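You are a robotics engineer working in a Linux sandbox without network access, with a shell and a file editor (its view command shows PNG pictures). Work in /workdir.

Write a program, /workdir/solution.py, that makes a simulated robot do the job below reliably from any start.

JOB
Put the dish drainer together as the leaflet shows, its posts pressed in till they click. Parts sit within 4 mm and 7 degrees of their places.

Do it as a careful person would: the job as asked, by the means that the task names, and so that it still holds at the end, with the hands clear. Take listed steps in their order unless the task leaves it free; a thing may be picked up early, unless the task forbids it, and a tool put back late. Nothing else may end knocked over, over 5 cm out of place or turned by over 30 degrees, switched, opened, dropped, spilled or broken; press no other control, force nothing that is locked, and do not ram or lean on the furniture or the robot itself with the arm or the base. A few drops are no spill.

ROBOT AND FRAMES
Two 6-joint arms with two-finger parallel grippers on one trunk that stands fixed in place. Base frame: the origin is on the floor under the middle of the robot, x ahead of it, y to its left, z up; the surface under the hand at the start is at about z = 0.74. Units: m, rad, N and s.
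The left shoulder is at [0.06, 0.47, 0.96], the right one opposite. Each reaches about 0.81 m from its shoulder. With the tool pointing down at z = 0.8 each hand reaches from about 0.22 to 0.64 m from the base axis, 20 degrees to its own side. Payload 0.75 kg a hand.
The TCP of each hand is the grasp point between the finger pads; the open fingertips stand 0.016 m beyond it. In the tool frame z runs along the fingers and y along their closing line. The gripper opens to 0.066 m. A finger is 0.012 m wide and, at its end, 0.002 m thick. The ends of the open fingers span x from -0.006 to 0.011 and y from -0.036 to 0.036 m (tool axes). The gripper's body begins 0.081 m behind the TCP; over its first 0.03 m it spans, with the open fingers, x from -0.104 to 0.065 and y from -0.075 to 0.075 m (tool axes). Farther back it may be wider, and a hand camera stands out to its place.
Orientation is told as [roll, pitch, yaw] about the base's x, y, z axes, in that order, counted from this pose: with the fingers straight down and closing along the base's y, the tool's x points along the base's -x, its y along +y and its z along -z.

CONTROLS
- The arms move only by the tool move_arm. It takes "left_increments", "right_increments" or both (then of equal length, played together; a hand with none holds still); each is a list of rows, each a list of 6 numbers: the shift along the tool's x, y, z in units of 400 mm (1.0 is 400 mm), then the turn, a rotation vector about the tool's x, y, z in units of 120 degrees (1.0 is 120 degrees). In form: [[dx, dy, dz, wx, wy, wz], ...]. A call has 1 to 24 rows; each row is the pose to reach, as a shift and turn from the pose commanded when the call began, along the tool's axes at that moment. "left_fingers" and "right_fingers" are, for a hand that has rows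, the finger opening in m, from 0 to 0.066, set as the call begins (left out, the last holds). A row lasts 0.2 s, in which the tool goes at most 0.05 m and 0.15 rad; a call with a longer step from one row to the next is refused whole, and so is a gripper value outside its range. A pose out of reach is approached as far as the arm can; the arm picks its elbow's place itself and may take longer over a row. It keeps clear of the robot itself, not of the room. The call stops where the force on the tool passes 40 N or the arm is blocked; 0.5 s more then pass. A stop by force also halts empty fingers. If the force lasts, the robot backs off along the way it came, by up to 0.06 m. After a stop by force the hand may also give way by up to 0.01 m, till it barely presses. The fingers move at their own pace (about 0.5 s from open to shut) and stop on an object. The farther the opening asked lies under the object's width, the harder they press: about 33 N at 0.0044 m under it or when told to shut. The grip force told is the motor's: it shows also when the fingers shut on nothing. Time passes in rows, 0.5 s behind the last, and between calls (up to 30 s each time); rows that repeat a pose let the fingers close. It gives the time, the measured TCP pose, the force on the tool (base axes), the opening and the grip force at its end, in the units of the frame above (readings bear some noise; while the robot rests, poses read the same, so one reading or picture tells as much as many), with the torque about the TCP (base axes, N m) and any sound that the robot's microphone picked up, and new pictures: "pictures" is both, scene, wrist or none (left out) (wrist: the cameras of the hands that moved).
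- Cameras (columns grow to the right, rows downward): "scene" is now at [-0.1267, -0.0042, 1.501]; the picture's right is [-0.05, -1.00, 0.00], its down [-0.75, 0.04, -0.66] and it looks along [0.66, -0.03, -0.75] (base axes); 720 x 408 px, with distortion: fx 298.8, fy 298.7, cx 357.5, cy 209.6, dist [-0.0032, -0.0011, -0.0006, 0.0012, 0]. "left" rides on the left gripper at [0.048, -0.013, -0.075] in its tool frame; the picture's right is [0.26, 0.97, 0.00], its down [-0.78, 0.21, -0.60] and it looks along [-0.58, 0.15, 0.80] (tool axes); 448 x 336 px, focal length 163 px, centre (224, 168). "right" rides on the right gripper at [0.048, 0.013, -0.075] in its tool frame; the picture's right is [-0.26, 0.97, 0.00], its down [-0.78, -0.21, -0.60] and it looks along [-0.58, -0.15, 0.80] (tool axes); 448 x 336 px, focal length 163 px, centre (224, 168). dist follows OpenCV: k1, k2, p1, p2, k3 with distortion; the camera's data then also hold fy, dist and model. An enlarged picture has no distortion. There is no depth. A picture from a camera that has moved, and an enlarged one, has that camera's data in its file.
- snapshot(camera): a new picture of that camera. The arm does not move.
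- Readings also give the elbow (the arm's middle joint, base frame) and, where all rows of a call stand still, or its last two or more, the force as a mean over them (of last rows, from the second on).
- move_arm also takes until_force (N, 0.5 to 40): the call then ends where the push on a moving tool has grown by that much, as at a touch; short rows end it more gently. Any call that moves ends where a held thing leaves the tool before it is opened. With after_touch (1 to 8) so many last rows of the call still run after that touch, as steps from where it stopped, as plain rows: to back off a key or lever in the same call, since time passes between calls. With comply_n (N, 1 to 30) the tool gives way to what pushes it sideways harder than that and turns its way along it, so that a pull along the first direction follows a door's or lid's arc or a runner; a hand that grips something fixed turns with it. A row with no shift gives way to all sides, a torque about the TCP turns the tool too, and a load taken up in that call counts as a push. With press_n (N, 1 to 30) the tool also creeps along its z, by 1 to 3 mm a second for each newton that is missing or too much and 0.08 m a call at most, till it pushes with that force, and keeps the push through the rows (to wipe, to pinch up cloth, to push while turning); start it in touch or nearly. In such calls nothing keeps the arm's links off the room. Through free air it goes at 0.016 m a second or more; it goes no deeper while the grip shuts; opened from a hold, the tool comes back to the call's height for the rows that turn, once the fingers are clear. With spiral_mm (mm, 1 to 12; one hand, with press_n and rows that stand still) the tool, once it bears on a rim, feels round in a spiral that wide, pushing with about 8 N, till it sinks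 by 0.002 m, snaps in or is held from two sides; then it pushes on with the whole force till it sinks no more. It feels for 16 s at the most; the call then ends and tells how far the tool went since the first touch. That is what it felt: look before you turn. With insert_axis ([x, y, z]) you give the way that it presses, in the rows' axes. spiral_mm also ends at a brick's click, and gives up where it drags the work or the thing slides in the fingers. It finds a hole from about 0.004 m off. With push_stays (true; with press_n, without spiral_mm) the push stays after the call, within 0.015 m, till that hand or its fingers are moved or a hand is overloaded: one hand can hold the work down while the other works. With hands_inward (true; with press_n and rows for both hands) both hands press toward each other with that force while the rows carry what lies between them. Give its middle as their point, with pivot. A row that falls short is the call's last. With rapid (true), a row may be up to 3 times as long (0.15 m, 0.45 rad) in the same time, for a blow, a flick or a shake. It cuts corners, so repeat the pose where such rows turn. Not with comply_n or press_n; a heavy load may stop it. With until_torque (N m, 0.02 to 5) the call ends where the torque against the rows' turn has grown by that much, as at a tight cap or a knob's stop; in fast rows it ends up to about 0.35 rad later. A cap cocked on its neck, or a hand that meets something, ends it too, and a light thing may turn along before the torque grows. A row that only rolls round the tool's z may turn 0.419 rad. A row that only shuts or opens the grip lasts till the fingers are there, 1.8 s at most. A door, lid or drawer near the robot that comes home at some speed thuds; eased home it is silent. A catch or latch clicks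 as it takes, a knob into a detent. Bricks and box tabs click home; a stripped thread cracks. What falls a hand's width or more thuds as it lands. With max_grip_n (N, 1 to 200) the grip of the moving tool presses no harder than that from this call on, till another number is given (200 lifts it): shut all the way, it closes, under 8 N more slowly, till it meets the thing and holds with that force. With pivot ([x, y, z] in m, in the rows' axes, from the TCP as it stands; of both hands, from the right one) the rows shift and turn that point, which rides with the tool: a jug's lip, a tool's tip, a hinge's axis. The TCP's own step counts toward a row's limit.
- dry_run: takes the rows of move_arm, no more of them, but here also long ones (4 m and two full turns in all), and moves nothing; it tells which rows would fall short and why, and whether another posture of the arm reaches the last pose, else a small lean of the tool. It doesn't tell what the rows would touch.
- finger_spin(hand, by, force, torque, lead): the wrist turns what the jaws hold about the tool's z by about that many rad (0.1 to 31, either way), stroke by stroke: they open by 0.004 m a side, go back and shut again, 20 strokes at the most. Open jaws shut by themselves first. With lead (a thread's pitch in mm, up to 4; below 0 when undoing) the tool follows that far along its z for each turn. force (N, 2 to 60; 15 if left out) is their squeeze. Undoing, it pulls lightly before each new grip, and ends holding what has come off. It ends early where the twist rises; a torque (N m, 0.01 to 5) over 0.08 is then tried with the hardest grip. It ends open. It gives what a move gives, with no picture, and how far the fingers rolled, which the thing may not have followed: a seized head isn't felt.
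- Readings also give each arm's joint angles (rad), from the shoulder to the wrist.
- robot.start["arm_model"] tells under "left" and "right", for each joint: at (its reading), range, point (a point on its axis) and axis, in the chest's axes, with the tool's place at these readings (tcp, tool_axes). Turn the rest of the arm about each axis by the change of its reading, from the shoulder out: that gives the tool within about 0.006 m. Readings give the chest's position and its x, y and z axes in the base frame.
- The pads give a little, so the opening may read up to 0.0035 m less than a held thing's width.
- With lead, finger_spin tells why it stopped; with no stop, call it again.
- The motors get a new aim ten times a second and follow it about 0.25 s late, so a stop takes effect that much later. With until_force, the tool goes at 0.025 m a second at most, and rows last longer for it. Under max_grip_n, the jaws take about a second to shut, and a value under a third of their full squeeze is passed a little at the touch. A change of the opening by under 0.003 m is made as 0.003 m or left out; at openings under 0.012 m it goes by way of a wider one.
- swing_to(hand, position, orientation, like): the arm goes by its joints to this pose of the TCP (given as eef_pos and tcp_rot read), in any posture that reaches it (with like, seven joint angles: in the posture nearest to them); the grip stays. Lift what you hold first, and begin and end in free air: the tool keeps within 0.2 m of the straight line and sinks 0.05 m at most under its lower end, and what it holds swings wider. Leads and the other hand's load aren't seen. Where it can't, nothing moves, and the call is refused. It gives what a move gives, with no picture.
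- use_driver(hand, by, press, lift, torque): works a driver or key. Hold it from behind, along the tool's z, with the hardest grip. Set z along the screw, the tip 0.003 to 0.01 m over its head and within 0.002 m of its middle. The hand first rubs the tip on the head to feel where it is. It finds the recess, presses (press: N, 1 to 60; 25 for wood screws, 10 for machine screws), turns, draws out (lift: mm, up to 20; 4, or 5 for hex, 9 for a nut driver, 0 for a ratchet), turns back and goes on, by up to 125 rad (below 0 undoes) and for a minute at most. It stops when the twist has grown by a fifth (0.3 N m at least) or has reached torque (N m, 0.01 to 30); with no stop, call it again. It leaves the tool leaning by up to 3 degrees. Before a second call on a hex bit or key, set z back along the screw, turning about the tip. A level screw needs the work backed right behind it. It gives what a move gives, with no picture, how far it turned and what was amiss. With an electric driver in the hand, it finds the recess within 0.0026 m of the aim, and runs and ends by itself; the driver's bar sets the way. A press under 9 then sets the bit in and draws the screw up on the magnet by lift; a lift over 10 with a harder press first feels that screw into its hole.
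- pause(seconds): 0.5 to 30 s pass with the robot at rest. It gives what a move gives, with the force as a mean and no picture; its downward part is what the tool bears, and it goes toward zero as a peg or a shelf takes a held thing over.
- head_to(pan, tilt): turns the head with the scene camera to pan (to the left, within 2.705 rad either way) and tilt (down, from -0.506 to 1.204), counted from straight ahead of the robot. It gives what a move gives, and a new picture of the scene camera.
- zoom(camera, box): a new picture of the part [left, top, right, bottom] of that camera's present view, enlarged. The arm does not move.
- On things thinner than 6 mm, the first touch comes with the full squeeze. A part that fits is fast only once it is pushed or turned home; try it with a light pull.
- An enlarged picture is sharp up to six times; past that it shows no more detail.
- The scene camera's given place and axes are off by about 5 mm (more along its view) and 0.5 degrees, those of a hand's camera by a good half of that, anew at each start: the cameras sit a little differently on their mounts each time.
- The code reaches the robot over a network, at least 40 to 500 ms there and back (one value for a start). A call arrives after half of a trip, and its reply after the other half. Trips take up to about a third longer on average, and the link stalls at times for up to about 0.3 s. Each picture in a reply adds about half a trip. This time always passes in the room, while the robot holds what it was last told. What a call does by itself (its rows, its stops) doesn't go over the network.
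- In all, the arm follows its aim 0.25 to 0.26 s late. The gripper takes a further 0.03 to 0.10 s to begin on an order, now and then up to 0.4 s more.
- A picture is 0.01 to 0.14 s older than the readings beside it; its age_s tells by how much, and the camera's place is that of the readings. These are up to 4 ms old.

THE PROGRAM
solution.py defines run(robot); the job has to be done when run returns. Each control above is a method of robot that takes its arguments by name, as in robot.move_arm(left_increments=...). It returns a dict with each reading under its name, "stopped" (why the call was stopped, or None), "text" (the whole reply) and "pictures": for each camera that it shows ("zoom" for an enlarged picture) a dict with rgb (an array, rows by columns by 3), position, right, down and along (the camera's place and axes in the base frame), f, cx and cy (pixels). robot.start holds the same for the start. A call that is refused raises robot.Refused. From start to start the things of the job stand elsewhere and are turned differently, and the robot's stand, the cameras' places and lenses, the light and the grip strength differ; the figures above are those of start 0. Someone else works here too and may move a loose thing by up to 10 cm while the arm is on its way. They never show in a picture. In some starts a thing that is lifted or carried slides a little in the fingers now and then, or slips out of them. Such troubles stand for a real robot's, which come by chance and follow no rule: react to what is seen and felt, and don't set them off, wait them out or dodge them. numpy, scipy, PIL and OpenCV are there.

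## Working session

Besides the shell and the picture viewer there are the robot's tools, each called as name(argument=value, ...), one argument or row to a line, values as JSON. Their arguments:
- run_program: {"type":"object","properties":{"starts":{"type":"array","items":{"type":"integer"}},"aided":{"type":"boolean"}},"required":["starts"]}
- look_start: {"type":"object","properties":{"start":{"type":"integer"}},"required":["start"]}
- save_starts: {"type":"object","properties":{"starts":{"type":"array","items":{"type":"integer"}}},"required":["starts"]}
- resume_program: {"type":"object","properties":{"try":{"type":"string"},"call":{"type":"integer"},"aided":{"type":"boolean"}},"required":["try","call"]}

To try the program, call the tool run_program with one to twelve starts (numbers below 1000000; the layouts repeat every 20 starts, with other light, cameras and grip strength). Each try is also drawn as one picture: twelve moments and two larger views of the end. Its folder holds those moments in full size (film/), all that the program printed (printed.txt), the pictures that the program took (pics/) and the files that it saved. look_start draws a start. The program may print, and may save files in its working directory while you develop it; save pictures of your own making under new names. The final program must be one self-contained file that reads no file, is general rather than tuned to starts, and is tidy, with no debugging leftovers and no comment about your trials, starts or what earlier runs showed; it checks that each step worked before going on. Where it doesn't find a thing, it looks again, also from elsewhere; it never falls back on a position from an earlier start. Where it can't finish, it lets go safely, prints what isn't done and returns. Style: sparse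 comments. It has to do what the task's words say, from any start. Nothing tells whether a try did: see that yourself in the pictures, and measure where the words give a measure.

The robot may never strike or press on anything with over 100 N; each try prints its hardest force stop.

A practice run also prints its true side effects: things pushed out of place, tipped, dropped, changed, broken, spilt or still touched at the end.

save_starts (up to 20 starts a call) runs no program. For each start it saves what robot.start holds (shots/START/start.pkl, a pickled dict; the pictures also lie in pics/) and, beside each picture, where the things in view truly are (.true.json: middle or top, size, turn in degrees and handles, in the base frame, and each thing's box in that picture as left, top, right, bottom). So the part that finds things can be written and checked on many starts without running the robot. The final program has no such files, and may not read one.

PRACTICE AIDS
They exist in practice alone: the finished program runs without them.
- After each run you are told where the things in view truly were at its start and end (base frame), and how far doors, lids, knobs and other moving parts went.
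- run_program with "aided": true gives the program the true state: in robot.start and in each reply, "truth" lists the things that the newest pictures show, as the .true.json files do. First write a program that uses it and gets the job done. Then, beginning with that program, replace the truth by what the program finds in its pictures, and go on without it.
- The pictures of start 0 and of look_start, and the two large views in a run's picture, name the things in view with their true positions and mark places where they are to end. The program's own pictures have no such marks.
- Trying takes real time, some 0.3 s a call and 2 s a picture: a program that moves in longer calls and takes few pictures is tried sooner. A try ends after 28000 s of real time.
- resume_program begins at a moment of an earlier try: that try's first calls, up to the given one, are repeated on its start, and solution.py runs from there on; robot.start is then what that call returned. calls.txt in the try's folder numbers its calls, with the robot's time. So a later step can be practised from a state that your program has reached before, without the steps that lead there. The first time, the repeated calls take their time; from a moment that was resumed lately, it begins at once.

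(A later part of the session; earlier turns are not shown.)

```bash
cd /workdir/dev; cat s6_find.py; cat ed.py nn.py
```

```text
# ---------------------------------------------------------------- finding things

def moved_edges(T, E):
    return np.c_[apply(T, E[:, :3]), E[:, 3:6] @ T[:3, :3].T, E[:, 6:9] @ T[:3, :3].T, E[:, 9:]]


def on_table(P):
    return (P[..., 0] > 0.17) & (P[..., 0] < 0.75) & (np.abs(P[..., 1]) < 0.62)


def scan(view, edges, shape, rests, grain, keep):
    """The poses on the table in which a shape's edges meet most of the picture's, to within `grain`."""
    radius = norm(shape.hull - shape.middle).max()
    centre = view.on_level((view.w / 2, view.h / 2), TABLE)[0]
    per_metre = view.f / norm(centre - view.pose[:3, 3])
    spread = min((4, 8, 12, 16), key=lambda s: abs(np.log(s / per_metre / max(grain, 0.07 * radius))))
    grid = np.mgrid[0:view.w:0.7 * spread, 0:view.h:0.7 * spread].reshape(2, -1).T
    back, found = inv(view.pose), []
    for rest, period in rests:
        places = view.on_level(grid, apply(rest, shape.middle)[2])
        places = places[on_table(places) & (view.rays(grid)[:, 2] < -0.2)]
        if not len(places):
            continue
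        at = places.mean(0)
        shifts = ((places - at) @ back[:3, :3].T).astype(np.float32)
        for yaw in np.linspace(0, period, int(period * radius * per_metre / spread / 1.3) + 1, endpoint=False):
            T = flat(*at[:2], 0, yaw) @ rest
            sight = Sight(view, edges, lambda x: back @ T)
            if sight.prepare(None) < 10:
                continue
            rows = np.unique(sight.uv // spread @ (1, 10000), return_index=True)[1]
            P = apply(back @ T, sight.E[rows, :3]).astype(np.float32)
            score = np.concatenate([sight.evidence(view.pixels(P + some[:, None]), spread, rows)
                                    for some in np.array_split(shifts, 1 + len(shifts) // 1500)]) / len(P) ** 0.4
            for _ in range(2):
                k = score.argmax()
                found.append((score[k], frame(places[k] - at) @ T))
                score[norm(places - places[k]) < 0.025] = -1
    best = []
    for score, T in sorted(found, key=lambda c: -c[0]):
        if len(best) < keep and all(norm(apply(T, shape.hull) - apply(U, shape.hull)).max() > 0.025 for _, U in best):
            best.append((score, T))
    return best


class Finder(Planner):
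    def outline(self, thing):
        """The edges of a thing and of what stands in it."""
        members = [(t.shape, self.belief.value[t.name]) for t in self.things if t.holder is thing]
        members.append((thing.shape, np.eye(4)))
        solids = [placed(T, shape.solids) for shape, T in members]

        def edges(eye):
            parts = [moved_edges(T, shape.visible(apply(inv(T), eye))) for shape, T in members]
            return np.vstack([E[~hidden(eye, E[:, :3], sum(solids[:k] + solids[k + 1:], []))] for k, E in enumerate(parts)])
        return edges

    def family(self, thing):
        return [t for t in self.things if thing in t.chain()]

    def overview(self):
        return [self.zoom("scene", [(x, y + s, TABLE) for x in (0.25, 0.72) for s in (-0.25, 0.25)], 0.0) for y in (0.33, 0.0, -0.33)]

    def fresh(self, view, thing):
        """The view without the edges of other known things, nor those of what has been there all along."""
        mask = np.ones((view.h, view.w), np.uint8)
        if view.camera == "scene" and thing.first is not None:
            mask = cv2.dilate(view.changes(self.earlier).astype(np.uint8), np.ones((5, 5), np.uint8))
            cv2.fillConvexPoly(mask, cv2.convexHull(view.project(thing.first).astype(np.int32)), 1)
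        for other in self.things:
            sight = Sight(view, other.shape.visible, lambda x: inv(view.pose) @ self.where(other))
            if other.known and thing not in other.chain() and sight.prepare(None):
                run = sight.normal[:, ::-1] * (1, -1) * (0.002 * view.f / sight.depth)[:, None]
                cv2.polylines(mask, np.stack([sight.uv - run, sight.uv + run], 1).round().astype(np.int32), False, 0, 3)
        return view.masked(mask)

    def candidates(self, thing, views, rests, grain, loose, keep, merit=0):
        """Poses that fit one of the views, the best first."""
        edges, shape, found = self.outline(thing), thing.shape, []
        rough = sorted(((*hit, view) for view in views for hit in scan(view, edges, shape, rests, grain, keep)), key=lambda c: -c[0])
        for _, T, view in rough[:keep]:
            def pose(x):
                return nudged(T @ frame(shape.middle), x) @ frame(-shape.middle)
            sight = Sight(view, edges, lambda x: inv(view.pose) @ pose(x), self.blockers(view, self.family(thing)))
            fit = Fit([sight], loose).search([8, 4, 2], 2000).refine()
            if fit.support > 0.8 * shape.trust and fit.merit > merit:
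                found.append((fit.merit, pose(fit.x)))
            note("  cand", thing.name, "%.1f" % _, pose(fit.x)[:3, 3], "%.0f %.0f" % (yaw_of(pose(fit.x)) / DEG, tilt_of(pose(fit.x)) / DEG), fit)  # DEV
        return [T for _, T in sorted(found, key=lambda c: -c[0])]

    def mark(self, thing, known):
        for member in self.family(thing):
            member.known = known
        return known

    def locate(self, thing, views):
        """Looks for a thing that stands upright on the table, and confirms it in a closer picture."""
        shape, camera = thing.shape, views[0].camera
        rest = shape.resting(np.eye(3), TABLE if shape.floors else TABLE + 0.007)
        loose = spread_of((8, 8, 3), (0.5, 0.5, 3)) if shape.floors else spread_of((8, 8, 6), (7, 7, 6))
        for view in views:
            view.pose, view.cache = self.eye(camera), {}
        for T in self.candidates(thing, views, [rest], 0.006, loose, 6, 90 if shape.floors else 25)[:2]:
            saved = self.belief.snapshot()
            if shape.floors:
                eye = self.eye(camera)[:3, 3]
                p = eye + (T[:3, 3] - eye) * (TABLE - eye[2]) / (T[2, 3] - eye[2])
                self.put(thing, flat(*p, yaw_of(T)), spread_of((15, 15, 0.3), (0.05, 0.05, 2)))
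            else:
                self.put(thing, T, spread_of(6, 4))
            if self.observe([self.zoom(camera, self.hull(thing))], thing):
                return self.mark(thing, True)
            self.belief.restore(saved)
        return self.mark(thing, False)

    def spot(self, part, views):
        """Looks for a part that may lie any way up, and confirms it from above and with a hand's camera."""
        shape, eye = part.shape, views[0].pose[:3, 3]
        rests = [shape.resting(R, TABLE + 0.01) for R in shape.leanings()]
        poses = self.candidates(part, [self.fresh(view, part) for view in views], rests, 0.011, spread_of((8, 8, 10), 10), 20)
        for _ in range(2):
            middles = [apply(T, shape.middle) for T in poses]
            here = [norm(p - middles[0]) < 0.07 for p in middles]
            rivals, poses = [T for T, h in zip(poses, here) if h][:8], [T for T, h in zip(poses, here) if not h]
            arm = next((arm for arm in self.free_arms(middles[0]) if self.peer(arm, middles[0])), None) if rivals else None
            if not arm:
                continue
            around = np.vstack([apply(T, shape.hull) for T in rivals])
            closer = [self.fresh(self.zoom(camera, around), part) for camera in ("scene", arm.name)]
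            saved, results = self.belief.snapshot(), []
            for T in rivals:
                self.put(part, T, np.zeros(6))
                along_ray = np.r_[0.018 * unit(T[:3, 3] - eye), 0, 0, 0]
                for slack in (self.play(part, 3, 7) + np.outer(along_ray, along_ray), self.play(part, 2, 3)):
                    fit = self.match(closer, part, slack, 4000)
                    fit.accept()
                note("  rival", self.hull(part).mean(0), "%.0f" % (tilt_of(self.where(part)) / DEG), fit)  # DEV
                results.append((fit.merit * (fit.support > shape.trust), self.belief.snapshot()))
                self.belief.restore(saved)
            merit, belief = max(results, key=lambda r: r[0])
            self.belief.restore(belief if merit > 25 else saved)
            self.mark(part, merit > 25)
            self.go(arm, self.parking(arm), 0.04)
            if part.known:
                return True
        return self.mark(part, False)

    def free_arms(self, p):
        return sorted((a for a in self.arms.values() if not self.held(a)), key=lambda a: norm(a.chain.shoulder - p))

    def seated(self, part, seat):
        """The part's pose if it sat exactly in the seat."""
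        return min(self.seat_pose(seat) @ part.shape.turns, key=lambda T: norm(gap(T, self.where(part))[3:]))

    def confirm(self, thing, arm=None):
        """Whether the thing is in its seat or about where it is believed, as seen from above and by the arm's camera."""
        views = [self.zoom(camera, self.hull(thing)) for camera in ["scene"] + ([arm.name] if arm else [])]
        if thing.shape.floors:
            return self.observe(views, thing, self.play(thing, (1, 1, 0), (0, 0, 0.3)), self.play(thing, (8, 8, 0), (0, 0, 3)))
        if thing.seat:
            saved = self.belief.snapshot()
            self.put(thing, self.seated(thing, thing.seat), spread_of(0.9, 1.0), thing.seat.host)
            if self.observe(views, thing, None, self.play(thing, thing.shape.stray, 4), gain=0.12):
                return True
            self.belief.restore(saved)
        return self.observe(views, thing, self.play(thing, 0.7, 0.7), self.play(thing, 4, 4))

    def peer(self, arm, target):
        """Brings the hand's camera to look down at `target` from its own side."""
        inward = (arm.chain.shoulder - target) * (1, 1, 0)
        T = self.aimed(arm, target + np.clip(norm(inward) - 0.3, -0.04, 0.14) * unit(inward) + (1.06 - target[2]) * EZ, target)
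        if T is not None:
            self.go(arm, T, 0.04)
        return T is not None

    def look_closer(self, thing):
        target = self.hull(thing).mean(0)
        for arm in self.free_arms(target):
            seen = self.peer(arm, target) and self.confirm(thing, arm)
            self.go(arm, self.parking(arm), 0.04)
            if seen:
                return True
        return False

    def search(self, thing):
        """Looks where the thing was last, then all over the table, from above and with the hands' cameras."""
        last, find = np.r_[self.hull(thing).mean(0)[:2], TABLE], self.locate if thing.shape.floors else self.spot
        area = corners((-0.15, -0.15, 0), (0.15, 0.15, 0.05))
        if not thing.shape.floors and on_table(last) and find(thing, [self.zoom("scene", last + area, 0.0)]):
            return
        if find(thing, self.overview()):
            return
        places = [np.array([x, y, TABLE]) for x in (0.3, 0.52) for y in (-0.38, -0.13, 0.13, 0.38)]
        for place in sorted(places, key=lambda p: norm(p - last)):
            for arm in self.free_arms(place)[:1]:
                self.go(self.other(arm), self.parking(self.other(arm)), 0.04)
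                if self.peer(arm, place) and find(thing, [self.zoom(arm.name, place + area)]):
                    return self.go(arm, self.parking(arm), 0.04)
        raise Trouble("the %s was not found" % thing.name)
def sub(f,a,b):
    f='/workdir/dev/'+f; s=open(f).read(); assert s.count(a)==1,(f,a,s.count(a)); open(f,'w').write(s.replace(a,b))
def between(f,a,b,new):
    f='/workdir/dev/'+f; s=open(f).read(); i=s.index(a); j=s.index(b,i) if b else len(s); open(f,'w').write(s[:i]+new+s[j:])
import sys,re,glob
sys.path.insert(0,'/workdir/dev')
def folder(r):
    a,_,b=r.partition(':'); return sorted(glob.glob('/workdir/runs/%s_start%s'%(a,b or '*')))[0]
lo=int(sys.argv[2]) if len(sys.argv)>2 else 0; hi=int(sys.argv[3]) if len(sys.argv)>3 else 10**9
for l in open(folder(sys.argv[1])+'/notes.txt'):
    m=re.match(r'\s*(\d+) ',l)
    if m and not lo<=int(m.group(1))<=hi or ' route ' in l and 'short 0.0' in l: continue
    l=re.sub(r'\[[^\]\[a-z]*\]',lambda m:'['+' '.join('%.1f'%float(x) for x in m.group(0)[1:-1].split())+']' if ',' not in m.group(0) and ':' not in m.group(0) and ' cand ' not in l else m.group(0),l)
    print(re.sub(r' +',' ',l).strip().replace("'",""))
```

```bash
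cd /workdir/dev; cat s1_core.py
```

```text
import copy
from collections import namedtuple

import numpy as np
import cv2
from scipy.linalg import block_diag
from scipy.spatial import ConvexHull, cKDTree
from scipy.spatial.transform import Rotation

MM = 0.001
DEG = np.pi / 180
TABLE = 0.74
EX, EY, EZ = np.eye(3)
DOWN = np.diag([-1.0, 1.0, -1.0])
RNG = np.random.default_rng(0)


# ---------------------------------------------------------------- geometry

def rot(v):
    return cv2.Rodrigues(np.asarray(v, float))[0]


def rotvec(R):
    return Rotation.from_matrix(R).as_rotvec()


def frame(p=(0, 0, 0), R=None):
    T = np.eye(4)
    T[:3, 3] = p
    if R is not None:
        T[:3, :3] = R
    return T


def flat(x, y, z, yaw=0.0):
    return frame((x, y, z), rot((0, 0, yaw)))


def inv(T):
    return frame(-T[:3, :3].T @ T[:3, 3], T[:3, :3].T)


def apply(T, P):
    return np.asarray(P, float) @ T[:3, :3].T + T[:3, 3]


def twist(x):
    return frame(x[:3], rot(x[3:6]))


def untwist(T):
    return np.r_[T[:3, 3], rotvec(T[:3, :3])]


def nudged(T, x):
    """T shifted and turned about its own origin, along the outer frame's axes."""
    return frame(T[:3, 3] + x[:3], rot(x[3:6]) @ T[:3, :3])


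def gap(A, B):
    """The nudge that takes A to B."""
    return np.r_[B[:3, 3] - A[:3, 3], rotvec(B[:3, :3] @ A[:3, :3].T)]


def raised(T, dz):
    return frame(T[:3, 3] + dz * EZ, T[:3, :3])


def along(T, dz):
    return T @ frame(dz * EZ)


def norm(v):
    return np.linalg.norm(v, axis=-1)


def unit(v):
    v = np.asarray(v, float)
    return v / np.maximum(norm(v), 1e-12)[..., None]


def wrap(a):
    return (a + np.pi) % (2 * np.pi) - np.pi


def yaw_of(T):
    return np.arctan2(T[1, 0] - T[0, 1], T[0, 0] + T[1, 1])


def tilt_of(T):
    return np.arccos(np.clip(T[2, 2], -1, 1))


def corners(lo, hi):
    return np.array([(x, y, z) for x in (lo[0], hi[0]) for y in (lo[1], hi[1]) for z in (lo[2], hi[2])], float)


def solid(points):
    """A convex body as rows (n, d) with n.p + d <= 0 inside."""
    return np.unique(ConvexHull(points).equations.round(7), axis=0)


def box(lo, hi):
    return solid(corners(lo, hi))


def prism(x, y, r, z0, z1):
    a = np.arange(8) * np.pi / 4
    return solid([(x + r * np.cos(t), y + r * np.sin(t), z) for t in a for z in (z0, z1)])


def placed(T, solids):
    back = inv(T)
    return [s @ back for s in solids]


def distance(P, solids):
    """The least distance of the points from the bodies (a little short near corners)."""
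    return min((s[:, :3] @ P.T + s[:, 3:]).max(0).min() for s in solids) if len(P) and solids else 1.0


def hidden(eye, P, solids):
    out = np.zeros(len(P), bool)
    D = P - eye
    length = norm(D)
    for s in solids:
        rate = D @ s[:, :3].T
        rate[np.abs(rate) < 1e-12] = 1e-12
        t = -(s[:, :3] @ eye + s[:, 3]) / rate
        enter = np.where(rate < 0, t, 0).max(1).clip(0)
        leave = np.where(rate > 0, t, 1).min(1).clip(None, 1)
        out |= (leave - enter) * length > 0.8 * MM
    return out


# ---------------------------------------------------------------- edges
# A row holds a point, its tangent, its outward side, the picture channel that
# shows it, and the sign of that channel's outward change (0: either).

ANY, LIGHT, TEAL, YELLOW, WOOD = range(5)


def edge_rows(P, T, out, channel, sign):
    E = np.zeros((len(P), 11))
    E[:, :3], E[:, 3:6], E[:, 6:9], E[:, 9], E[:, 10] = P, T, out, channel, sign
    return E


def line(a, b, step=3 * MM):
    a, b = np.array(a, float), np.array(b, float)
    n = max(1, int(round(norm(b - a) / step)))
    return a + np.outer((np.arange(n) + 0.5) / n, b - a), np.tile(unit(b - a), (n, 1))


def arc(centre, r, u=EX, v=EY, a0=0.0, a1=2 * np.pi, n=12):
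    a = a0 + (a1 - a0) * (np.arange(n) + 0.5) / n
    c, s = np.cos(a)[:, None], np.sin(a)[:, None]
    return centre + r * (c * u + s * v), c * v - s * u


def segment(a, b, out, channel=ANY, sign=0, step=3 * MM):
    return edge_rows(*line(a, b, step), out, channel, sign)


def ring(centre, r, channel=ANY, sign=0, u=EX, v=EY, n=12):
    P, T = arc(np.array(centre, float), r, u, v, n=n)
    return edge_rows(P, T, (P - centre) / r, channel, sign)


def tube(curve, r, eye, channel=ANY, sign=0):
    C, T = curve
    side = unit(np.cross(T, C - eye))
    r = np.reshape(r, (-1, 1))
    return np.vstack([edge_rows(C + s * r * side, T, s * side, channel, sign) for s in (1, -1)])


def egg(centre, r, height, eye, n=28):
    """The outline of an upright spheroid."""
    stretch = np.array([1, 1, height / r])
    d = unit((centre - eye) / stretch)
    u = unit(np.cross(d, EZ + 0.01 * EX))
    P, T = arc(np.zeros(3), r, u, np.cross(d, u), n=n)
    return edge_rows(centre + P * stretch, T * stretch, P / r, ANY, 0)


# ---------------------------------------------------------------- pictures

class View:
    BINS = 16

    def __init__(self, picture):
        self.rgb = np.asarray(picture["rgb"])
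        self.h, self.w = self.rgb.shape[:2]
        self.f = picture["f"]
        self.centre = np.array([picture["cx"], picture["cy"]]) - 0.5
        axes = np.array([picture[k] for k in ("right", "down", "along")], float).T
        self.told = frame(picture["position"], Rotation.from_matrix(axes).as_matrix())
        self.pose = self.told
        self.mask, self.cache = None, {}

    def masked(self, mask):
        """The same view with its edges kept only under the mask."""
        view = copy.copy(self)
        view.mask, view.cache = cv2.GaussianBlur(mask.astype(np.float32), (0, 0), 1), {}
        return view

    def changes(self, earlier):
        """Where the picture differs from the first to show that part, among earlier ones taken from the same place."""
        changed, left = np.zeros((self.h, self.w), bool), np.ones((self.h, self.w), bool)
        pixels = np.mgrid[:self.h, :self.w][::-1].reshape(2, -1).T
        for old in earlier:
            uv = old.pixels(self.rays(pixels) @ self.pose[:3, :3] @ self.told[:3, :3].T @ old.told[:3, :3]).reshape(self.h, self.w, 2)
            shared, scale = old.inside(uv), self.f / old.f
            if (shared & left).any():
                reach = np.ones((5, 5), np.uint8)
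                low, high = (cv2.remap(op(old.logs(), reach), uv.astype(np.float32), None, cv2.INTER_LINEAR) for op in (cv2.erode, cv2.dilate))
                now = cv2.GaussianBlur(self.logs(), (0, 0), 0.6 * scale)
                now -= np.median((now - (low + high) / 2)[shared], 0)
                changed |= shared & left & (np.maximum(low - now, now - high).max(2) > 0.07)
                left &= ~shared
        return changed

    def pixels(self, P):
        """Pixels of points given in the camera's frame."""
        return self.centre + self.f * P[..., :2] / np.maximum(P[..., 2:], 0.005)

    def project(self, P):
        return self.pixels(apply(inv(self.pose), P))

    def rays(self, uv):
        xy = (np.atleast_2d(uv) - self.centre) / self.f
        return np.c_[xy, np.ones(len(xy))] @ self.pose[:3, :3].T

    def on_level(self, uv, z):
        d = self.rays(uv)
        return self.pose[:3, 3] + d * ((z - self.pose[2, 3]) / d[:, 2])[:, None]

    def inside(self, uv, margin=2):
        return ((uv > margin) & (uv < np.array([self.w, self.h]) - 1 - margin)).all(-1)

    def logs(self):
        if "logs" not in self.cache:
            self.cache["logs"] = np.log(cv2.GaussianBlur(self.rgb.astype(np.float32), (0, 0), 0.7) + 12)
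        return self.cache["logs"]

    def channel(self, which):
        r, g, b = cv2.split(self.logs())
        if which == LIGHT:
            return np.exp((r + g + b) / 3)
        if which == TEAL:
            return np.clip((g + b) / 2 - r, -0.1, 0.7)
        if which == WOOD:
            return np.clip(r - b, -0.25, 1.2)
        return np.clip((r + g) / 2 - b, 0.2, 1.6)

    def slope(self, which):
        if ("slope", which) not in self.cache:
            if which == ANY:
                g = self.slope(LIGHT)
                for other in (0.7 * self.slope(TEAL), 0.7 * self.slope(YELLOW)):
                    g = np.where((norm(other) > norm(g))[..., None], other, g)
            else:
                plane = self.channel(which)
                g = np.dstack([cv2.Sobel(plane, -1, 1, 0), cv2.Sobel(plane, -1, 0, 1)]) / 8
                if which == LIGHT:
                    g /= cv2.GaussianBlur(plane, (0, 0), 4)[..., None]
                if self.mask is not None:
                    g *= self.mask[..., None]
            self.cache["slope", which] = g
        return self.cache["slope", which]

    def response(self, which, spread):
        """Edge evidence by direction, widened by `spread` pixels; maps shrink as it grows."""
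        if ("raw", which) not in self.cache:
            g = self.slope(which)
            size = norm(g) + 1e-6
            weight = size ** 2 / (size ** 2 + 0.035 ** 2)
            maps = []
            for k in range(self.BINS):
                a = 2 * np.pi * k / self.BINS
                c = (g[..., 0] * np.float32(np.cos(a)) + g[..., 1] * np.float32(np.sin(a))) / size
                c = np.square(c if which == ANY else np.maximum(c, 0))
                maps.append(cv2.convertScaleAbs(np.square(np.square(c)) * weight, alpha=127))
            self.cache["raw", which] = maps
        if (which, spread) not in self.cache:
            shrink = max(1, spread // 2)
            maps = []
            for m in self.cache["raw", which]:
                if spread > 1:
                    m = cv2.dilate(cv2.blur(m, (2, 2)), np.ones((spread | 1, spread | 1), np.uint8))[::shrink, ::shrink]
                maps.append(cv2.GaussianBlur(m, (0, 0), 0.6 * spread / shrink))
            maps = np.array(maps)
            maps = maps.astype(np.int8) - np.round(0.6 * maps.mean(0)).astype(np.int8)
            self.cache[which, spread] = np.pad(maps, ((0, 0), (1, 1), (1, 1))), shrink
        return self.cache[which, spread]


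class Sight:
    """The visible edges of one thing in one view; `place(x)` is the thing in the camera's frame."""

    def __init__(self, view, edges, place, blockers=(), weight=1.0):
        self.view, self.edges, self.place, self.blockers, self.weight = view, edges, place, blockers, weight

    def prepare(self, x):
        T = self.place(x)
        E = self.edges(inv(T)[:3, 3])
        P = apply(T, E[:, :3])
        uv = self.view.pixels(P)
        keep = (P[:, 2] > 0.02) & self.view.inside(uv)
        keep[keep] = ~hidden(np.zeros(3), P[keep], self.blockers)
        E, P, uv = E[keep], P[keep], uv[keep]
        tangent = self.view.pixels(P + 1e-4 * E[:, 3:6] @ T[:3, :3].T) - uv
        out = self.view.pixels(P + 1e-4 * E[:, 6:9] @ T[:3, :3].T) - uv
        n = unit(tangent)[:, ::-1] * (1, -1)
        n *= np.where((n * out).sum(1) * np.where(E[:, 10] < 0, -1, 1) < 0, -1, 1)[:, None]
        keep = norm(tangent) * P[:, 2] / self.view.f > 0.12e-4
        self.E, self.uv, self.normal, self.depth = E[keep], uv[keep], n[keep], P[keep, 2]
        return len(self.E)

    def shares(self):
        """Weights by which points that fall together in the picture count once."""
        cells = np.round(self.uv * self.depth.mean() / self.view.f / 0.004).astype(int) @ (1, 10000)
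        _, index, counts = np.unique(cells, return_inverse=True, return_counts=True)
        return 1 / counts[index]

    def jacobian(self, x, steps):
        J = np.zeros((len(self.E), 2, len(x)))
        for k in np.flatnonzero(steps):
            y = x.copy()
            y[k] += 0.01 * steps[k]
            J[:, :, k] = 100 * (self.view.pixels(apply(self.place(y), self.E[:, :3])) - self.uv)
        return J

    def evidence(self, uv, spread, rows=slice(None)):
        """Summed response for each set of pixels in uv (sets, points, 2)."""
        total = np.zeros(len(uv))
        normal, channel = self.normal[rows], self.E[rows, 9]
        k = np.round(np.arctan2(normal[:, 1], normal[:, 0]) * View.BINS / (2 * np.pi)).astype(int) % View.BINS
        for which in np.unique(channel):
            maps, shrink = self.view.response(int(which), spread)
            m = channel == which
            ij = (uv[:, m] / shrink + 1.5).astype(int)
            total += maps[k[m], ij[..., 1].clip(0, maps.shape[1] - 1), ij[..., 0].clip(0, maps.shape[2] - 1)].sum(1)
        return total / 127

    def offsets(self, reach):
        """For each point the distance along its normal to the picture's edge, and how clear that edge is."""
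        d = np.arange(-reach - 1, reach + 1.1, 0.5)
        at = (self.uv[:, None] + d[None, :, None] * self.normal[:, None]).astype(np.float32)
        rise = np.zeros(at.shape[:2])
        for which in np.unique(self.E[:, 9]):
            m = self.E[:, 9] == which
            g = cv2.remap(self.view.slope(int(which)), at[m], None, cv2.INTER_CUBIC)
            r = (g * self.normal[m, None]).sum(2)
            r = np.abs(r) if which == ANY else np.maximum(r, 0)
            rise[m] = r * (r / (norm(g) + 1e-6)) ** 2
        mid, before, after = rise[:, 1:-1], rise[:, :-2], rise[:, 2:]
        clear = mid ** 2 / (mid ** 2 + 0.03 ** 2)
        merit = (mid >= before) * (mid > after) * np.sqrt(mid) * np.exp(-(d[1:-1] / reach) ** 2)
        i, j = np.arange(len(mid)), merit.argmax(1)
        bend = np.minimum(before[i, j] - 2 * mid[i, j] + after[i, j], -1e-9)
        fine = np.clip(0.25 * (before[i, j] - after[i, j]) / bend, -0.25, 0.25)
        return d[1:-1][j] + fine, clear[i, j] * (merit[i, j] > 0)


class Fit:
    """Finds the x (prior: zero mean, deviations sigma) that lays the sights' edges on the pictures."""

    def __init__(self, sights, sigma, x=None):
        self.sights = sights
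        self.sigma = np.array(sigma, float)
        self.x = np.zeros(len(self.sigma)) if x is None else np.array(x, float)
        self.cov = np.diag(self.sigma ** 2)
        self.support, self.count, self.merit = 0.0, 0, 0.0

    def seen(self):
        return [s for s in self.sights if s.prepare(self.x)]

    def find(self, tries=1500):
        sights = self.seen()
        if sights:
            doubt = np.median(np.concatenate([norm(norm(s.jacobian(self.x, self.sigma))) for s in sights]))
            self.search([s for s in (16, 8, 4) if s < 0.7 * doubt] + [2], tries).refine()
        return self

    def search(self, spreads, tries):
        scale = np.where(self.sigma > 0, self.sigma, 1)
        root = np.diag((self.sigma > 0) * 1.0)
        for spread in spreads:
            sights = self.seen()
            count = sum(len(s.E) for s in sights)
            if not count:
                break
            rows = slice(None, None, 1 + count // 260)
            J = [s.jacobian(self.x, self.sigma)[rows] for s in sights]
            points = sum(len(j) * s.weight for j, s in zip(J, sights))
            motion = sum(j.reshape(-1, len(scale)).T @ j.reshape(-1, len(scale)) for j in J) / sum(map(len, J))
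            local = np.linalg.cholesky(np.linalg.inv(motion / spread ** 2 + 2 * np.eye(len(scale)))) * (self.sigma > 0)[:, None]
            if spread != spreads[0]:
                root = 1.5 * local

            def score(Z):
                total = sum(s.weight * s.evidence(s.uv[rows] + (Z @ j.reshape(-1, len(scale)).T).reshape(len(Z), -1, 2),
                                                  spread, rows) for s, j in zip(sights, J))
                return total / points - 0.004 * ((Z + self.x / scale) ** 2).sum(1)

            Z = RNG.normal(size=(tries if spread == spreads[0] else 300, len(scale))) @ root.T
            Z[0] = 0
            S = score(Z)
            for keep, size in ((40, 1.0), (30, 0.8), (20, 0.6), (10, 0.45), (6, 0.3), (4, 0.2)):
                best = np.argsort(-S)[:keep]
                new = Z[RNG.choice(best, 300)] + size * RNG.normal(size=(300, len(scale))) @ local.T
                Z, S = np.vstack([Z[best], new]), np.r_[S[best], score(new)]
            self.x = self.x + Z[S.argmax()] * self.sigma
        return self

    def refine(self, reaches=(4, 3, 2, 2, 1.5)):
        scale = np.where(self.sigma > 0, self.sigma, 1)
        for reach in reaches:
            sights = self.seen()
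            if not sights:
                self.support = self.merit = 0.0
                break
            A = np.vstack([(s.jacobian(self.x, self.sigma) * s.normal[:, :, None]).sum(1) for s in sights])
            found = [s.offsets(reach) for s in sights]
            d, clear = (np.concatenate(c) for c in zip(*found))
            trust = np.concatenate([s.weight / (1 + (0.25 * MM * s.view.f / s.depth) ** 2) for s in sights])
            z = np.zeros(len(scale))
            for _ in range(5):
                w = trust * clear / (1 + ((d - A @ z) / (0.35 * reach)) ** 2) ** 2
                H = A.T @ (A * w[:, None]) + np.eye(len(z))
                z = np.linalg.solve(H, A.T @ (w * d) - self.x / scale)
            self.x = self.x + z * self.sigma
            self.cov = np.linalg.inv(H) * np.outer(self.sigma, self.sigma)
            hits = clear * (np.abs(d - A @ z) < 1.2)
            self.support, self.count = hits.mean(), len(hits)
            self.merit = (hits - 0.35) @ np.concatenate([s.shares() for s in sights])
        return self
```

```bash
cd /workdir/dev; cat s2_models.py
```

```text
# ---------------------------------------------------------------- the gripper

def mm(*v):
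    return np.array(v, float) * MM


def slab(lo, hi, step=5):
    """Points on the surface of a box given in mm."""
    axes = [np.linspace(a, b, int(np.ceil((b - a) / step)) + 1) for a, b in zip(lo, hi)]
    P = np.stack(np.meshgrid(*axes), -1).reshape(-1, 3)
    return P[((P == lo) | (P == hi)).any(1)] * MM


def rod(a, b, r):
    cube = corners(-r * np.ones(3), r * np.ones(3))
    return solid(np.vstack([a + cube, b + cube]))


class Gripper:
    """In the tool's frame; the finger is the one on the +y side, with its pad at y = 0."""
    tip = mm((-2, 0, 16), (9, 0, 16), (-2, 3, 16), (9, 3.5, 16))
    knuckle = mm((-19, 0, -30), (26, 0, -30), (-12, 24, -30), (19, 24, -30))
    root = corners(mm(-22, 0, -81), mm(27, 27, -30))
    boxes = [((-30, -75, -112), (32, 75, -81)), ((-110, -24, -140), (-30, 24, -81)),
             ((36, -24, -98), (66, 24, -68)), ((-38, -38, -235), (38, 38, -112))]
    core = mm((3, 0, 8, 7), (3, 0, -10, 14), (3, 0, -30, 22), (3, 0, -55, 24), (0, 0, -90, 28), (0, 50, -96, 20), (0, -50, -96, 20),
              (-80, 0, -110, 26), (50, 0, -83, 15))
    finger = [solid(np.vstack([tip, knuckle])), solid(root)]
    shade = solid(mm((-1.3, 0, 16), (8, 0, 16), (8, 3.4, 16), (-1.3, 2, 16), (24, 33, -60), (24, 0, -60), (-28, 0, -60), (-20, 30, -60)))
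    body = [box(mm(*lo), mm(*hi)) for lo, hi in boxes]
    body_cloud = np.vstack([slab(lo, hi, 12) for lo, hi in boxes])

    @classmethod
    def both(cls, P, width):
        P = P + width / 2 * EY
        return np.vstack([P, P * (1, -1, 1)])

    @classmethod
    def fingers(cls, width):
        """What the fingers hide from a camera."""
        solids = placed(frame(width / 2 * EY), [cls.shade])
        return solids + [s * (1, -1, 1, 1) for s in solids]

    @classmethod
    def outline(cls, width):
        return np.vstack([cls.both(np.vstack([cls.tip, cls.knuckle, cls.root]), width)]
                         + [corners(mm(*lo), mm(*hi)) for lo, hi in cls.boxes])

    @classmethod
    def cloud(cls, width):
        t = np.linspace(0, 1, 12)[:, None, None]
        rings = (1 - t) * cls.tip + t * cls.knuckle
        P = np.vstack([rings.reshape(-1, 3), ((rings + rings[:, [1, 3, 0, 2]]) / 2).reshape(-1, 3), slab((-22, 0, -81), (27, 27, -30), 9)])
        return np.vstack([cls.both(P, width), cls.body_cloud])

    @classmethod
    def distance(cls, P, width):
        """How near the points come to the gripper."""
        P = P[(np.abs(P - mm(-22, 0, -110)) < mm(120, 110, 160)).all(1)]
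        folded = np.c_[P[:, 0], np.abs(P[:, 1]) - width / 2, P[:, 2]]
        return min(distance(folded, cls.finger), distance(P[P[:, 2] < -0.035], cls.body))

    @staticmethod
    def edges(width):
        E = []
        for s in (1, -1):
            near, far = mm(8.0, s * 3.45, 16) + s * width / 2 * EY, mm(-1.3, 0, 16) + s * width / 2 * EY
            back, inner = mm(4.3, s * 7.8, -20), mm(-7.07, s * 2.0, -20)
            E.append(segment(near + 0.05 * back, near + back, (1, 0.3 * s, 0), LIGHT, 1, 1.5 * MM))
            E.append(segment(far + 0.05 * inner, far + inner, -s * EY, LIGHT, 1, 1.5 * MM))
            E.append(segment(far, far + mm(9, 0, 0), (0, -s, 0.3), LIGHT, 1, 1.5 * MM))
        return np.vstack(E)


class Trunk:
    """The plate that carries the arms, and their feet."""
    plate = box((-0.3, -0.62, 0.78), (0.176, 0.62, 0.835))
    solids = [box((-0.3, -0.63, 0.7), (0.184, 0.63, 0.844))] + [prism(0.05, y, 0.12, 0.8, 1.0) for y in (-0.47, 0.47)]
    cloud = line((0.184, -0.63, 0.844), (0.184, 0.63, 0.844), 5 * MM)[0]


# ---------------------------------------------------------------- the kit
# Sizes in mm. Each thing's origin is the middle of its underside.

RESCUE = 4.0  # the cost of grasps meant for parts that have fallen over


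def join(curves):
    return tuple(np.vstack(c) for c in zip(*curves))


def column(x, y, r, z0, z1):
    return np.vstack([arc(mm(x, y, z), r * MM, n=8)[0] for z in np.linspace(z0, z1, int((z1 - z0) / 5) + 2)])


def walls(a, b, z0, z1, t, x=0.0, y=0.0):
    return [((x - a, y - b, z0), (x - a + t, y + b, z1)), ((x + a - t, y - b, z0), (x + a, y + b, z1)),
            ((x - a, y - b, z0), (x + a, y - b + t, z1)), ((x - a, y + b - t, z0), (x + a, y + b, z1))]


def box_edges(eye, lo, hi, channel, sign, step=3):
    """The outline of a box in `channel`, and its creases in any."""
    lo, hi, E = mm(*lo), mm(*hi), []
    for k in range(3):
        i, j = (k + 1) % 3, (k + 2) % 3
        for si in (-1, 1):
            for sj in (-1, 1):
                a, b, out = lo.copy(), hi.copy(), np.zeros(3)
                a[i] = b[i] = hi[i] if si > 0 else lo[i]
                a[j] = b[j] = hi[j] if sj > 0 else lo[j]
                out[i], out[j] = si, sj
                facing = int(si * (eye[i] - a[i]) > 0) + int(sj * (eye[j] - a[j]) > 0)
                if facing:
                    E.append(segment(a, b, out, *((channel, sign) if facing == 1 else (ANY, 0)), step * MM))
    return np.vstack(E)


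def frame_edges(a, b, z, channel=ANY, sign=0, x=0.0, y=0.0, trim=0.0, step=3):
    c, E = mm(x, y, z), []
    for out, run, d, half in ((EX, EY, a, b), (-EX, EY, a, b), (EY, EX, b, a), (-EY, EX, b, a)):
        mid, arm = c + out * d * MM, run * (half - trim) * MM
        E.append(segment(mid - arm, mid + arm, out, channel, sign, step * MM))
    return np.vstack(E)


class Grasp:
    """The tool's pose in a thing's frame, for fingers that close along `closing` on `point`."""

    def __init__(self, point, closing, approach, width, cost, depth=4.0, slack=8.0, side=3.0):
        R = np.c_[np.cross(closing, approach), closing, approach]
        self.pad = mm(side, 0, depth)
        self.pose = frame(mm(*point) - R @ self.pad, R)
        self.width, self.cost, self.touches = width * MM, cost, depth == 16
        self.opening = min((width + 2 * slack) * MM, 0.066)
        self.outline = Gripper.outline(self.opening)


def fan(point, closing, width, cost, pitches, **options):
    """Grasps that lean about the closing line, with the hand either way round."""
    return [Grasp(point, s * closing, rot(p * DEG * closing) @ -EZ, width, cost, **options) for p in pitches for s in (1, -1)]


def tips(point, closing, down, width, cost, pitches, slack=7.0):
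    """Like a fan about `down`, with the lowest edge of the fingers set down on `point`."""
    return [Grasp(point, s * closing, rot(p * DEG * closing) @ down, width, cost, 16, slack, 3.5 - np.clip(0.225 * s * p, -5, 5))
            for p in pitches for s in (1, -1)]


class Shape:
    boxes, columns, floors = (), (), ()
    folds = 2
    trust, stray = 0.6, 4
    falls, pokes = [], []

    def __init__(self):
        self.solids = [box(mm(*lo), mm(*hi)) for lo, hi in list(self.boxes) + list(self.floors)]
        self.solids += [prism(*mm(x, y, r, z0, z1 - 1.2)) for x, y, r, z0, z1 in self.columns]
        self.cloud = np.vstack([slab(*b) for b in self.boxes] + [column(*c) for c in self.columns])
        self.measure()

    def measure(self):
        self.flats = [box(mm(*lo), mm(*hi)) for lo, hi in self.floors]
        P = np.vstack([self.cloud] + [corners(mm(*lo), mm(*hi)) for lo, hi in self.floors])
        self.hull = P[ConvexHull(P).vertices]
        self.envelope = solid(self.hull)
        self.middle = (P.min(0) + P.max(0)) / 2
        self.turns = np.array([flat(0, 0, 0, 2 * np.pi * k / self.folds) for k in range(self.folds)])
        self.grasps = self.holds()

    def holds(self):
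        return []

    def resting(self, R, level):
        """Its pose when turned by R, with its middle over the origin and its lowest point at `level`, and the period of its looks."""
        period = 2 * np.pi / (self.folds if abs(R[2, 2]) > 0.999 else 1)
        return frame(np.r_[-(R @ self.middle)[:2], level - (self.hull @ R[2]).min()], R), period

    def leanings(self):
        """Turns that bring each of its sides up."""
        for polar in np.arange(9) * np.pi / 8:
            n = max(1, int(np.ceil(15.9 * np.sin(polar) / self.folds)))
            yield from (rot(polar * EY) @ rot(2 * np.pi * k / n / self.folds * EZ) for k in range(n))

    def visible(self, eye):
        E = self.edges(eye)
        return E[~hidden(eye, E[:, :3], self.solids)]


class Base(Shape):
    HOOPS = [(-144.2 + 30 * k, -31.9) for k in range(6)]
    POSTS = [(-127.2 + 84 * k, 74.1) for k in range(4)]
    PEGS, WELL, FLOOR = (55.0, -31.9), (123.1, -31.9), 8.0
    floors = [((-163, -108, 0), (163, 108, FLOOR))]
    boxes = walls(164, 109, 0, 19, 3) + walls(31.5, 55.5, FLOOR, 21.5, 2, *WELL)
    columns = [(x, y + s, 7.3, 8, 26) for x, y in HOOPS for s in (-45, 45)] + [(x, y, 9.4, 8, 24) for x, y in POSTS]
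    folds, trust = 1, 0.42

    def edges(self, eye):
        E = [ring(mm(*self.PEGS, 20) + mm(0, s, 0), 2.07 * MM, LIGHT, -1, n=6) for s in (-24, 24)]
        for x, y, r, _, z in self.columns:
            bore, drop = (3.1, 1.0) if r < 8 else (4.5, 0.65)
            E += [ring(mm(x, y, z - drop), bore * MM, LIGHT, 1), ring(mm(x, y, z), r * MM, LIGHT, -1)]
        for out, run, d, half in ((EX, EY, 162.5, 90), (-EX, EY, 162.5, 90), (EY, EX, 107.9, 145), (-EY, EX, 107.9, 145)):
            if eye @ out < d * MM:
                mid = out * d * MM + mm(0, 0, 18.2)
                rim = tube(line(mid - run * half * MM, mid + run * half * MM, 6 * MM), 2 * MM, eye, LIGHT, 1)
                E.append(rim[rim[:, 6:9] @ (out + 0.3 * EZ) > 0])
        return np.vstack(E + [frame_edges(32.3, 56.35, 22.2, LIGHT, -1, *self.WELL, trim=5, step=5)])


class Hoop(Shape):
    feet = mm((0, 45, 0), (0, -45, 0))
    trust, falls = 0.52, [(0, 90, 0)]

    def __init__(self):
        y, z, r = mm(45, 85, 22.5)
        parts = [line((0, r - y, z), (0, y - r, z))]
        for s in (-1, 1):
            parts += [line((0, s * y, 0.001), (0, s * y, 0.03), 2 * MM), line((0, s * y, 0.03), (0, s * y, z - r)),
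                      arc(np.array([0, s * (y - r), z - r]), r, s * EY, EZ, 0, np.pi / 2, 7)]
        self.wire = join(parts)
        self.cloud = np.vstack([self.wire[0] + 3 * MM * d for d in (EX, -EX, EY, -EY, EZ)] + [self.feet])
        path = mm((0, -45, 0), (0, -45, 71), (0, -31, 85), (0, 31, 85), (0, 45, 71), (0, 45, 0))
        self.solids = [rod(a, b, 2.2 * MM) for a, b in zip(path, path[1:])] + [prism(*mm(0, y, 4.2, 15, 18.5)) for y in (-45, 45)]
        self.measure()

    def holds(self):
        # A pinch on the straight bar lets the hoop swing; the bend does not.
        grasps = fan((0, 40.5, 76.5), EX, 6, 0.0, range(-60, 61, 10))
        for y, z, across in ((45, 56, EY), (-45, 56, EY), (45, 36, EY), (-45, 36, EY), (38.4, 78.4, unit(EY + EZ)), (-38.4, 78.4, unit(EY - EZ))):
            grasps += tips((-3, y, z), across, -EX, 6, RESCUE, range(-55, 1, 11))
        return grasps + tips((-3, 0, 85), EZ, -EX, 6, RESCUE, (-30, 0, 30))

    def edges(self, eye):
        ends = np.vstack([ring(foot + 0.8 * MM * EZ, 2.95 * MM, n=10) for foot in self.feet])
        return np.vstack([tube(self.wire, 2.95 * MM, eye), ends[(ends[:, 6:9] * unit((eye - ends[:, :3]) * (1, 1, 0))).sum(1) > 0.5]])

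    def visible(self, eye):
        return self.edges(eye)


class Dish(Shape):
    boxes = walls(25, 42, 0, 26, 2.8) + [((-25, -42, 0), (25, 42, 2.5))]
    feet = mm((0, 24, 3), (0, -24, 3))
    falls = [(0, 90, 0), (90, 0, 0)]

    def holds(self):
        pinches = [(23.5, y, EX, abs(y) / 50) for y in (0, -12, 12, -24, 24)] + [(x, 40.5, EY, 0.3 + abs(x) / 30) for x in (0, -5, 5, -9, 9)]
        grasps = fan((0, 0, 15), EX, 50, 0.0, range(-48, 49, 12), depth=7) + fan((0, 0, 11), EX, 50, RESCUE, range(60, 181, 12), depth=7)
        for x, y, closing, cost in pinches:
            for z, depth, extra in ((19, 7, 0.0), (21.5, 11, 0.7)):
                grasps += fan((x, y, z), closing, 3, cost + extra, range(-48, 49, 6), depth=depth, slack=6.5)
        return grasps

    def edges(self, eye):
        return np.vstack([box_edges(eye, (-25.05, -42.1, 0), (25.05, 42.1, 26), YELLOW, -1), frame_edges(22.1, 39.1, 26)]
                         + [ring(mm(0, y, 3), 4.85 * MM, YELLOW, 1) for y in (-24, 24)])


class Cup(Shape):
    SLOTS = (-17.0, 17.0)
    boxes = (walls(28, 52, 0, 80, 2.8) + [((-28, -52, 0), (28, 52, 2.5))]
             + [((x - 2, y - 4, 3), (x + 2, y + 4, 79)) for y in SLOTS for x in (-23, 23)])
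    feet = mm((25, 49, 80), (-25, 49, 80), (25, -49, 80), (-25, -49, 80))
    falls = Dish.falls

    def holds(self):
        pitches = range(-48, 49, 12)
        grasps = fan((0, 0, 62), EX, 56, 0.0, pitches) + fan((0, 28, 62), EX, 56, 0.6, pitches)
        grasps += fan((26.5, 0, 71), EX, 3, 0.8, pitches, depth=6) + fan((0, 50.5, 71), EY, 3, 1.0, pitches, depth=6)
        for p in range(60, 181, 12):
            grasps += fan((0, 0, 40) + rot(p * DEG * EX) @ (18 * EZ), EX, 56, RESCUE, [p])
        for p in (-47, -42, -37, -32, 32, 37, 42, 47):
            grasps += fan((-12 * np.sign(p), 50.5, 40.5 + 0.79 * abs(p)), EY, 3, RESCUE, [p], depth=10)
        return grasps

    def edges(self, eye):
        return np.vstack([box_edges(eye, (-28, -52, 0), (28, 52, 80), TEAL, -1), frame_edges(25.1, 49.1, 80)])


class Divider(Shape):
    boxes = [((-24.4, -1.4, 0), (24.4, 1.4, 73.5)), ((-12, -1.4, 73.5), (12, 1.4, 98))]
    feet = mm((24, 0, 0), (-24, 0, 0), (24, 0, 74), (-24, 0, 74))
    trust, stray, falls = 0.5, (15, 3, 3), [(90, 0, 0)]

    def holds(self):
        edgewise = [tips((0, -1.5, z), EX, -EY, width, RESCUE, range(0, 56, 11), 6) for z, width in ((86, 26), (60, 49), (40, 49), (20, 49))]
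        return sum(edgewise, fan((0, 0, 90), EY, 3, 0.0, range(-60, 61, 10), depth=6))

    def edges(self, eye):
        w, z, t, r, h, b = mm(24.5, 73.8, 13, 7.2, 100, 1.5)
        parts = [(line((r - t, 0, h), (t - r, 0, h), 2 * MM), EZ), (line((0.004 - w, 0, 0), (w - 0.004, 0, 0)), -EZ)]
        for s in (-1, 1):
            bend = arc(np.array([s * (t - r), 0, h - r]), r, s * EX, EZ, 0, np.pi / 2, 4)
            parts += [(line((s * w, 0, 0.004), (s * w, 0, z)), s * EX), (line((s * w, 0, z), (s * t, 0, z), 2 * MM), EZ),
                      (line((s * t, 0, z), (s * t, 0, h - r), 2 * MM), s * EX), (bend, unit(bend[0] - (s * (t - r), 0, h - r)))]
        E = np.vstack([edge_rows(P, T, out, ANY, 0) for (P, T), out in parts])
        near = 1.0 if eye[1] > 0 else -1.0
        side = np.where(((eye - E[:, :3]) * E[:, 6:9]).sum(1) > 0, -near, near)
        E[:, 1], E[:, 7] = side * b, side
        return E


class Post(Shape):
    columns = [(0, 0, 4, 0, 13), (0, 0, 7.3, 13, 60), (0, 0, 6.5, 58, 98), (0, 0, 7.3, 98, 108), (0, 0, 4, 108, 111)]
    feet = mm((0, 0, 0), (0, 0, 20))
    screen = prism(*mm(0, 0, 7.9, 99, 104))
    folds, trust, falls = 36, 0.55, [(0, 90, 0)]
    pokes = tips((0, 0, 111), EY, -EZ, 4, 0.0, range(-60, 61, 10), 0)[::2]

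    def holds(self):
        lying = [tips((-6.5, 0, z), EY, -EX, 14, RESCUE + cost, range(-55, 23, 11), 5.5) for z, cost in ((72, 0.0), (45, 0.5))]
        return sum(lying, fan((0, 0, 84), EY, 13.5, 0.0, range(-65, 66, 5))[::2])

    def edges(self, eye):
        shaft, front = line(mm(0, 0, 16), mm(0, 0, 94), 3.3 * MM), unit(eye * (1, 1, 0))
        # Seen nearly from above, the shaft loses its colour.
        tint = (ANY, 0) if unit(eye - self.middle)[2] > 0.85 else (TEAL, -1)
        E = [tube(shaft, np.linspace(7.9, 6.35, len(shaft[0])) * MM, eye, *tint),
             tube(line(mm(0, 0, 2), mm(0, 0, 11), 2 * MM), 3.9 * MM, eye, TEAL, -1)]
        for z, r, out in ((0.4, 3.5, -EZ), (96.5, 6.5, EZ)):
            E.append(edge_rows(*arc(mm(0, 0, z), r * MM, front, np.cross(EZ, front), -0.8, 0.8, 5), out, TEAL, -1))
        return np.vstack(E)

    def visible(self, eye):
        E, head = self.edges(eye), egg(mm(0, 0, 102.3), 7.6 * MM, 8.6 * MM, eye)
        return np.vstack([E[~hidden(eye, E[:, :3], [self.solids[1], self.screen])], head[head[:, 2] > 0.1]])


class HoopBoard(Shape):
    HOOPS = [(-90 + 36 * k, 0) for k in range(6)]
    floors = [((-119, -119, 0), (119, 119, 10))]
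    columns = [(x, s, 6.8, 10, 36) for x, _ in HOOPS for s in (-45, 45)]
    trust = 0.4

    def edges(self, eye):
        E = [box_edges(eye, (-119.6, -119.6, 0), (119.6, 119.6, 9.8), WOOD, -1, 8)]
        for x, y, r, _, z in self.columns:
            E += [ring(mm(x, y, z), r * MM, n=8), tube(line(mm(x, y, 14), mm(x, y, 34), 7 * MM), r * MM, eye)]
        return np.vstack(E)


class PostBoard(Shape):
    POSTS = [(-84.5 + 56 * k, 84.5) for k in range(4)]
    DIVIDERS = [(-88, -73), (-88, -21)]
    floors = HoopBoard.floors
    boxes = [((x - 19.5, y - 7, 10), (x + 19.5, y + 7, 27)) for x, y in DIVIDERS]
    columns = [(x, y, 8, 10, 28) for x, y in POSTS]
    folds, trust = 1, 0.4

    def edges(self, eye):
        return np.vstack([box_edges(eye, (-119.6, -119.6, 0), (119.6, 119.6, 9.8), WOOD, -1, 8)]
                         + [box_edges(eye, lo, hi, ANY, 0, 5) for lo, hi in self.boxes]
                         + [ring(mm(x, y, 27.6), 7.8 * MM, n=8) for x, y in self.POSTS])
```

```bash
cd /workdir/dev; mkdir -p old/v37; cp s?_*.py d_log.py old/v37/; python nn.py 037:172 | grep -n "PLACED\|TROUBLE\|FOUND\|FETCH hoop" | head -40; cat k16.py
```

```text
47:35 FETCH hoop 1 left 0.05 lean 10 [0.0 44.1 79.9]
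93:95 PLACED hoop 1 [1.2 0.0 0.1]
95:95 FETCH hoop 2 left 1.14 lean 30 [0.0 39.9 81.5]
138:153 PLACED hoop 2 [0.2 0.1 0.1]
140:153 FETCH hoop 3 left 1.00 lean 30 [0.0 39.9 81.5]
195:223 PLACED hoop 3 [1.0 0.0 0.2]
197:223 FETCH hoop 4 left 0.97 lean 30 [0.0 39.9 81.5]
269:315 PLACED hoop 4 [2.2 -0.0 0.7]
271:315 FETCH hoop 5 left 0.35 lean 10 [0.0 44.1 79.9]
317:374 PLACED hoop 5 [0.6 -0.2 0.2]
319:374 FETCH hoop 6 left 1.13 lean 10 [0.0 44.1 79.9]
360:430 PLACED hoop 6 [0.6 -0.0 0.3]
391:477 PLACED sponge dish [0.4 0.1 0.2]
422:523 PLACED cutlery cup [0.6 -0.5 0.3]
469:582 PLACED divider 2 [0.2 0.4 0.4]
514:642 PLACED divider 1 [0.3 -0.0 0.0]
552:698 PLACED post 1 [0.3 0.7 0.2]
599:758 PLACED post 1 [0.2 -0.3 0.1]
647:822 PLACED post 2 [0.2 -0.3 0.2]
695:883 PLACED post 3 [0.2 -0.1 0.2]
740:940 PLACED post 4 [0.8 0.3 0.7]
761:960 FETCH hoop 4 left 2.76 lean 30 [0.0 39.9 81.5]
766:964 FETCH hoop 4 left 1.92 lean 34 [0.0 39.9 81.5]
870:1078 TROUBLE the hoop 4 is not seen in its place
877:1084 FETCH hoop 4 left 2.07 lean 29 [0.0 39.9 81.5]
924:1141 PLACED hoop 4 [1.0 -0.1 2.6]
from off import *
import re
R=[]
for d in sorted(glob.glob('/workdir/runs/03[13467]_*')):
    try: L=pickle.load(open(d+'/log.pkl','rb'))
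    except Exception: continue
    if 'arm_model' not in L[0][2] or L[0][2]['clock']>0: continue
    g=Job(Fake(L[0][2])); N=open(d+'/notes.txt').read().split('\n'); cur=None; side=None
    for l in N:
        m=re.match(r'\s*(\d+) +(\S+) ?(.*)',l)
        if not m: continue
        i,w,rest=int(m.group(1)),m.group(2),m.group(3)
        if w=='FETCH': side='left' if ' left ' in rest else 'right'; lean=float(rest.split('lean ')[1].split()[0])
        if w=='DELIVER': cur=dict(run=d.split('/')[-1],i=i,name=rest.split()[0],n=0,bear=0,far=None,looks=0,lean=lean); R.append(cur)
        if w=='standing' and cur: cur['looks']+=1
        if w=='feed' and cur:
            if cur['far'] is None:
                j=max(k for k in range(i+1) if 'left_eef_pos' in L[k][2]); g.take(L[j][2]); a=g.arms[side]; cur['far']=a.chain.inverse(a.reading)[1]
            cur['n']+=1; cur['bear']+=float(rest.split('[')[3].split(']')[0].split()[2])>4.5
R=[r for r in R if r['far']]
for name in ('hoop','sponge','cutlery','divider','post'):
    for lo,hi in ((0,.5),(.5,.55),(.55,.575),(.575,.587),(.587,.7)):
        S=[r for r in R if r['name']==name and lo<=r['far']<hi]
        if S: print(name,lo,hi,'n',len(S),'steps %.1f'%np.mean([r['n'] for r in S]),'bore %.2f'%np.mean([r['bear']>0 for r in S]),'long %.2f'%np.mean([r['bear']>3 for r in S]),'retry %.2f'%np.mean([r['looks']>3 for r in S]))
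print([(r['run'],r['i'],r['name'],'%.3f'%r['far'],r['lean'],r['bear']) for r in R if r['looks']>3])
print([(r['run'][4:],r['name'],'%.3f'%r['far'],r['lean'],r['n'],r['bear']) for r in R if r['far']>.587])
```

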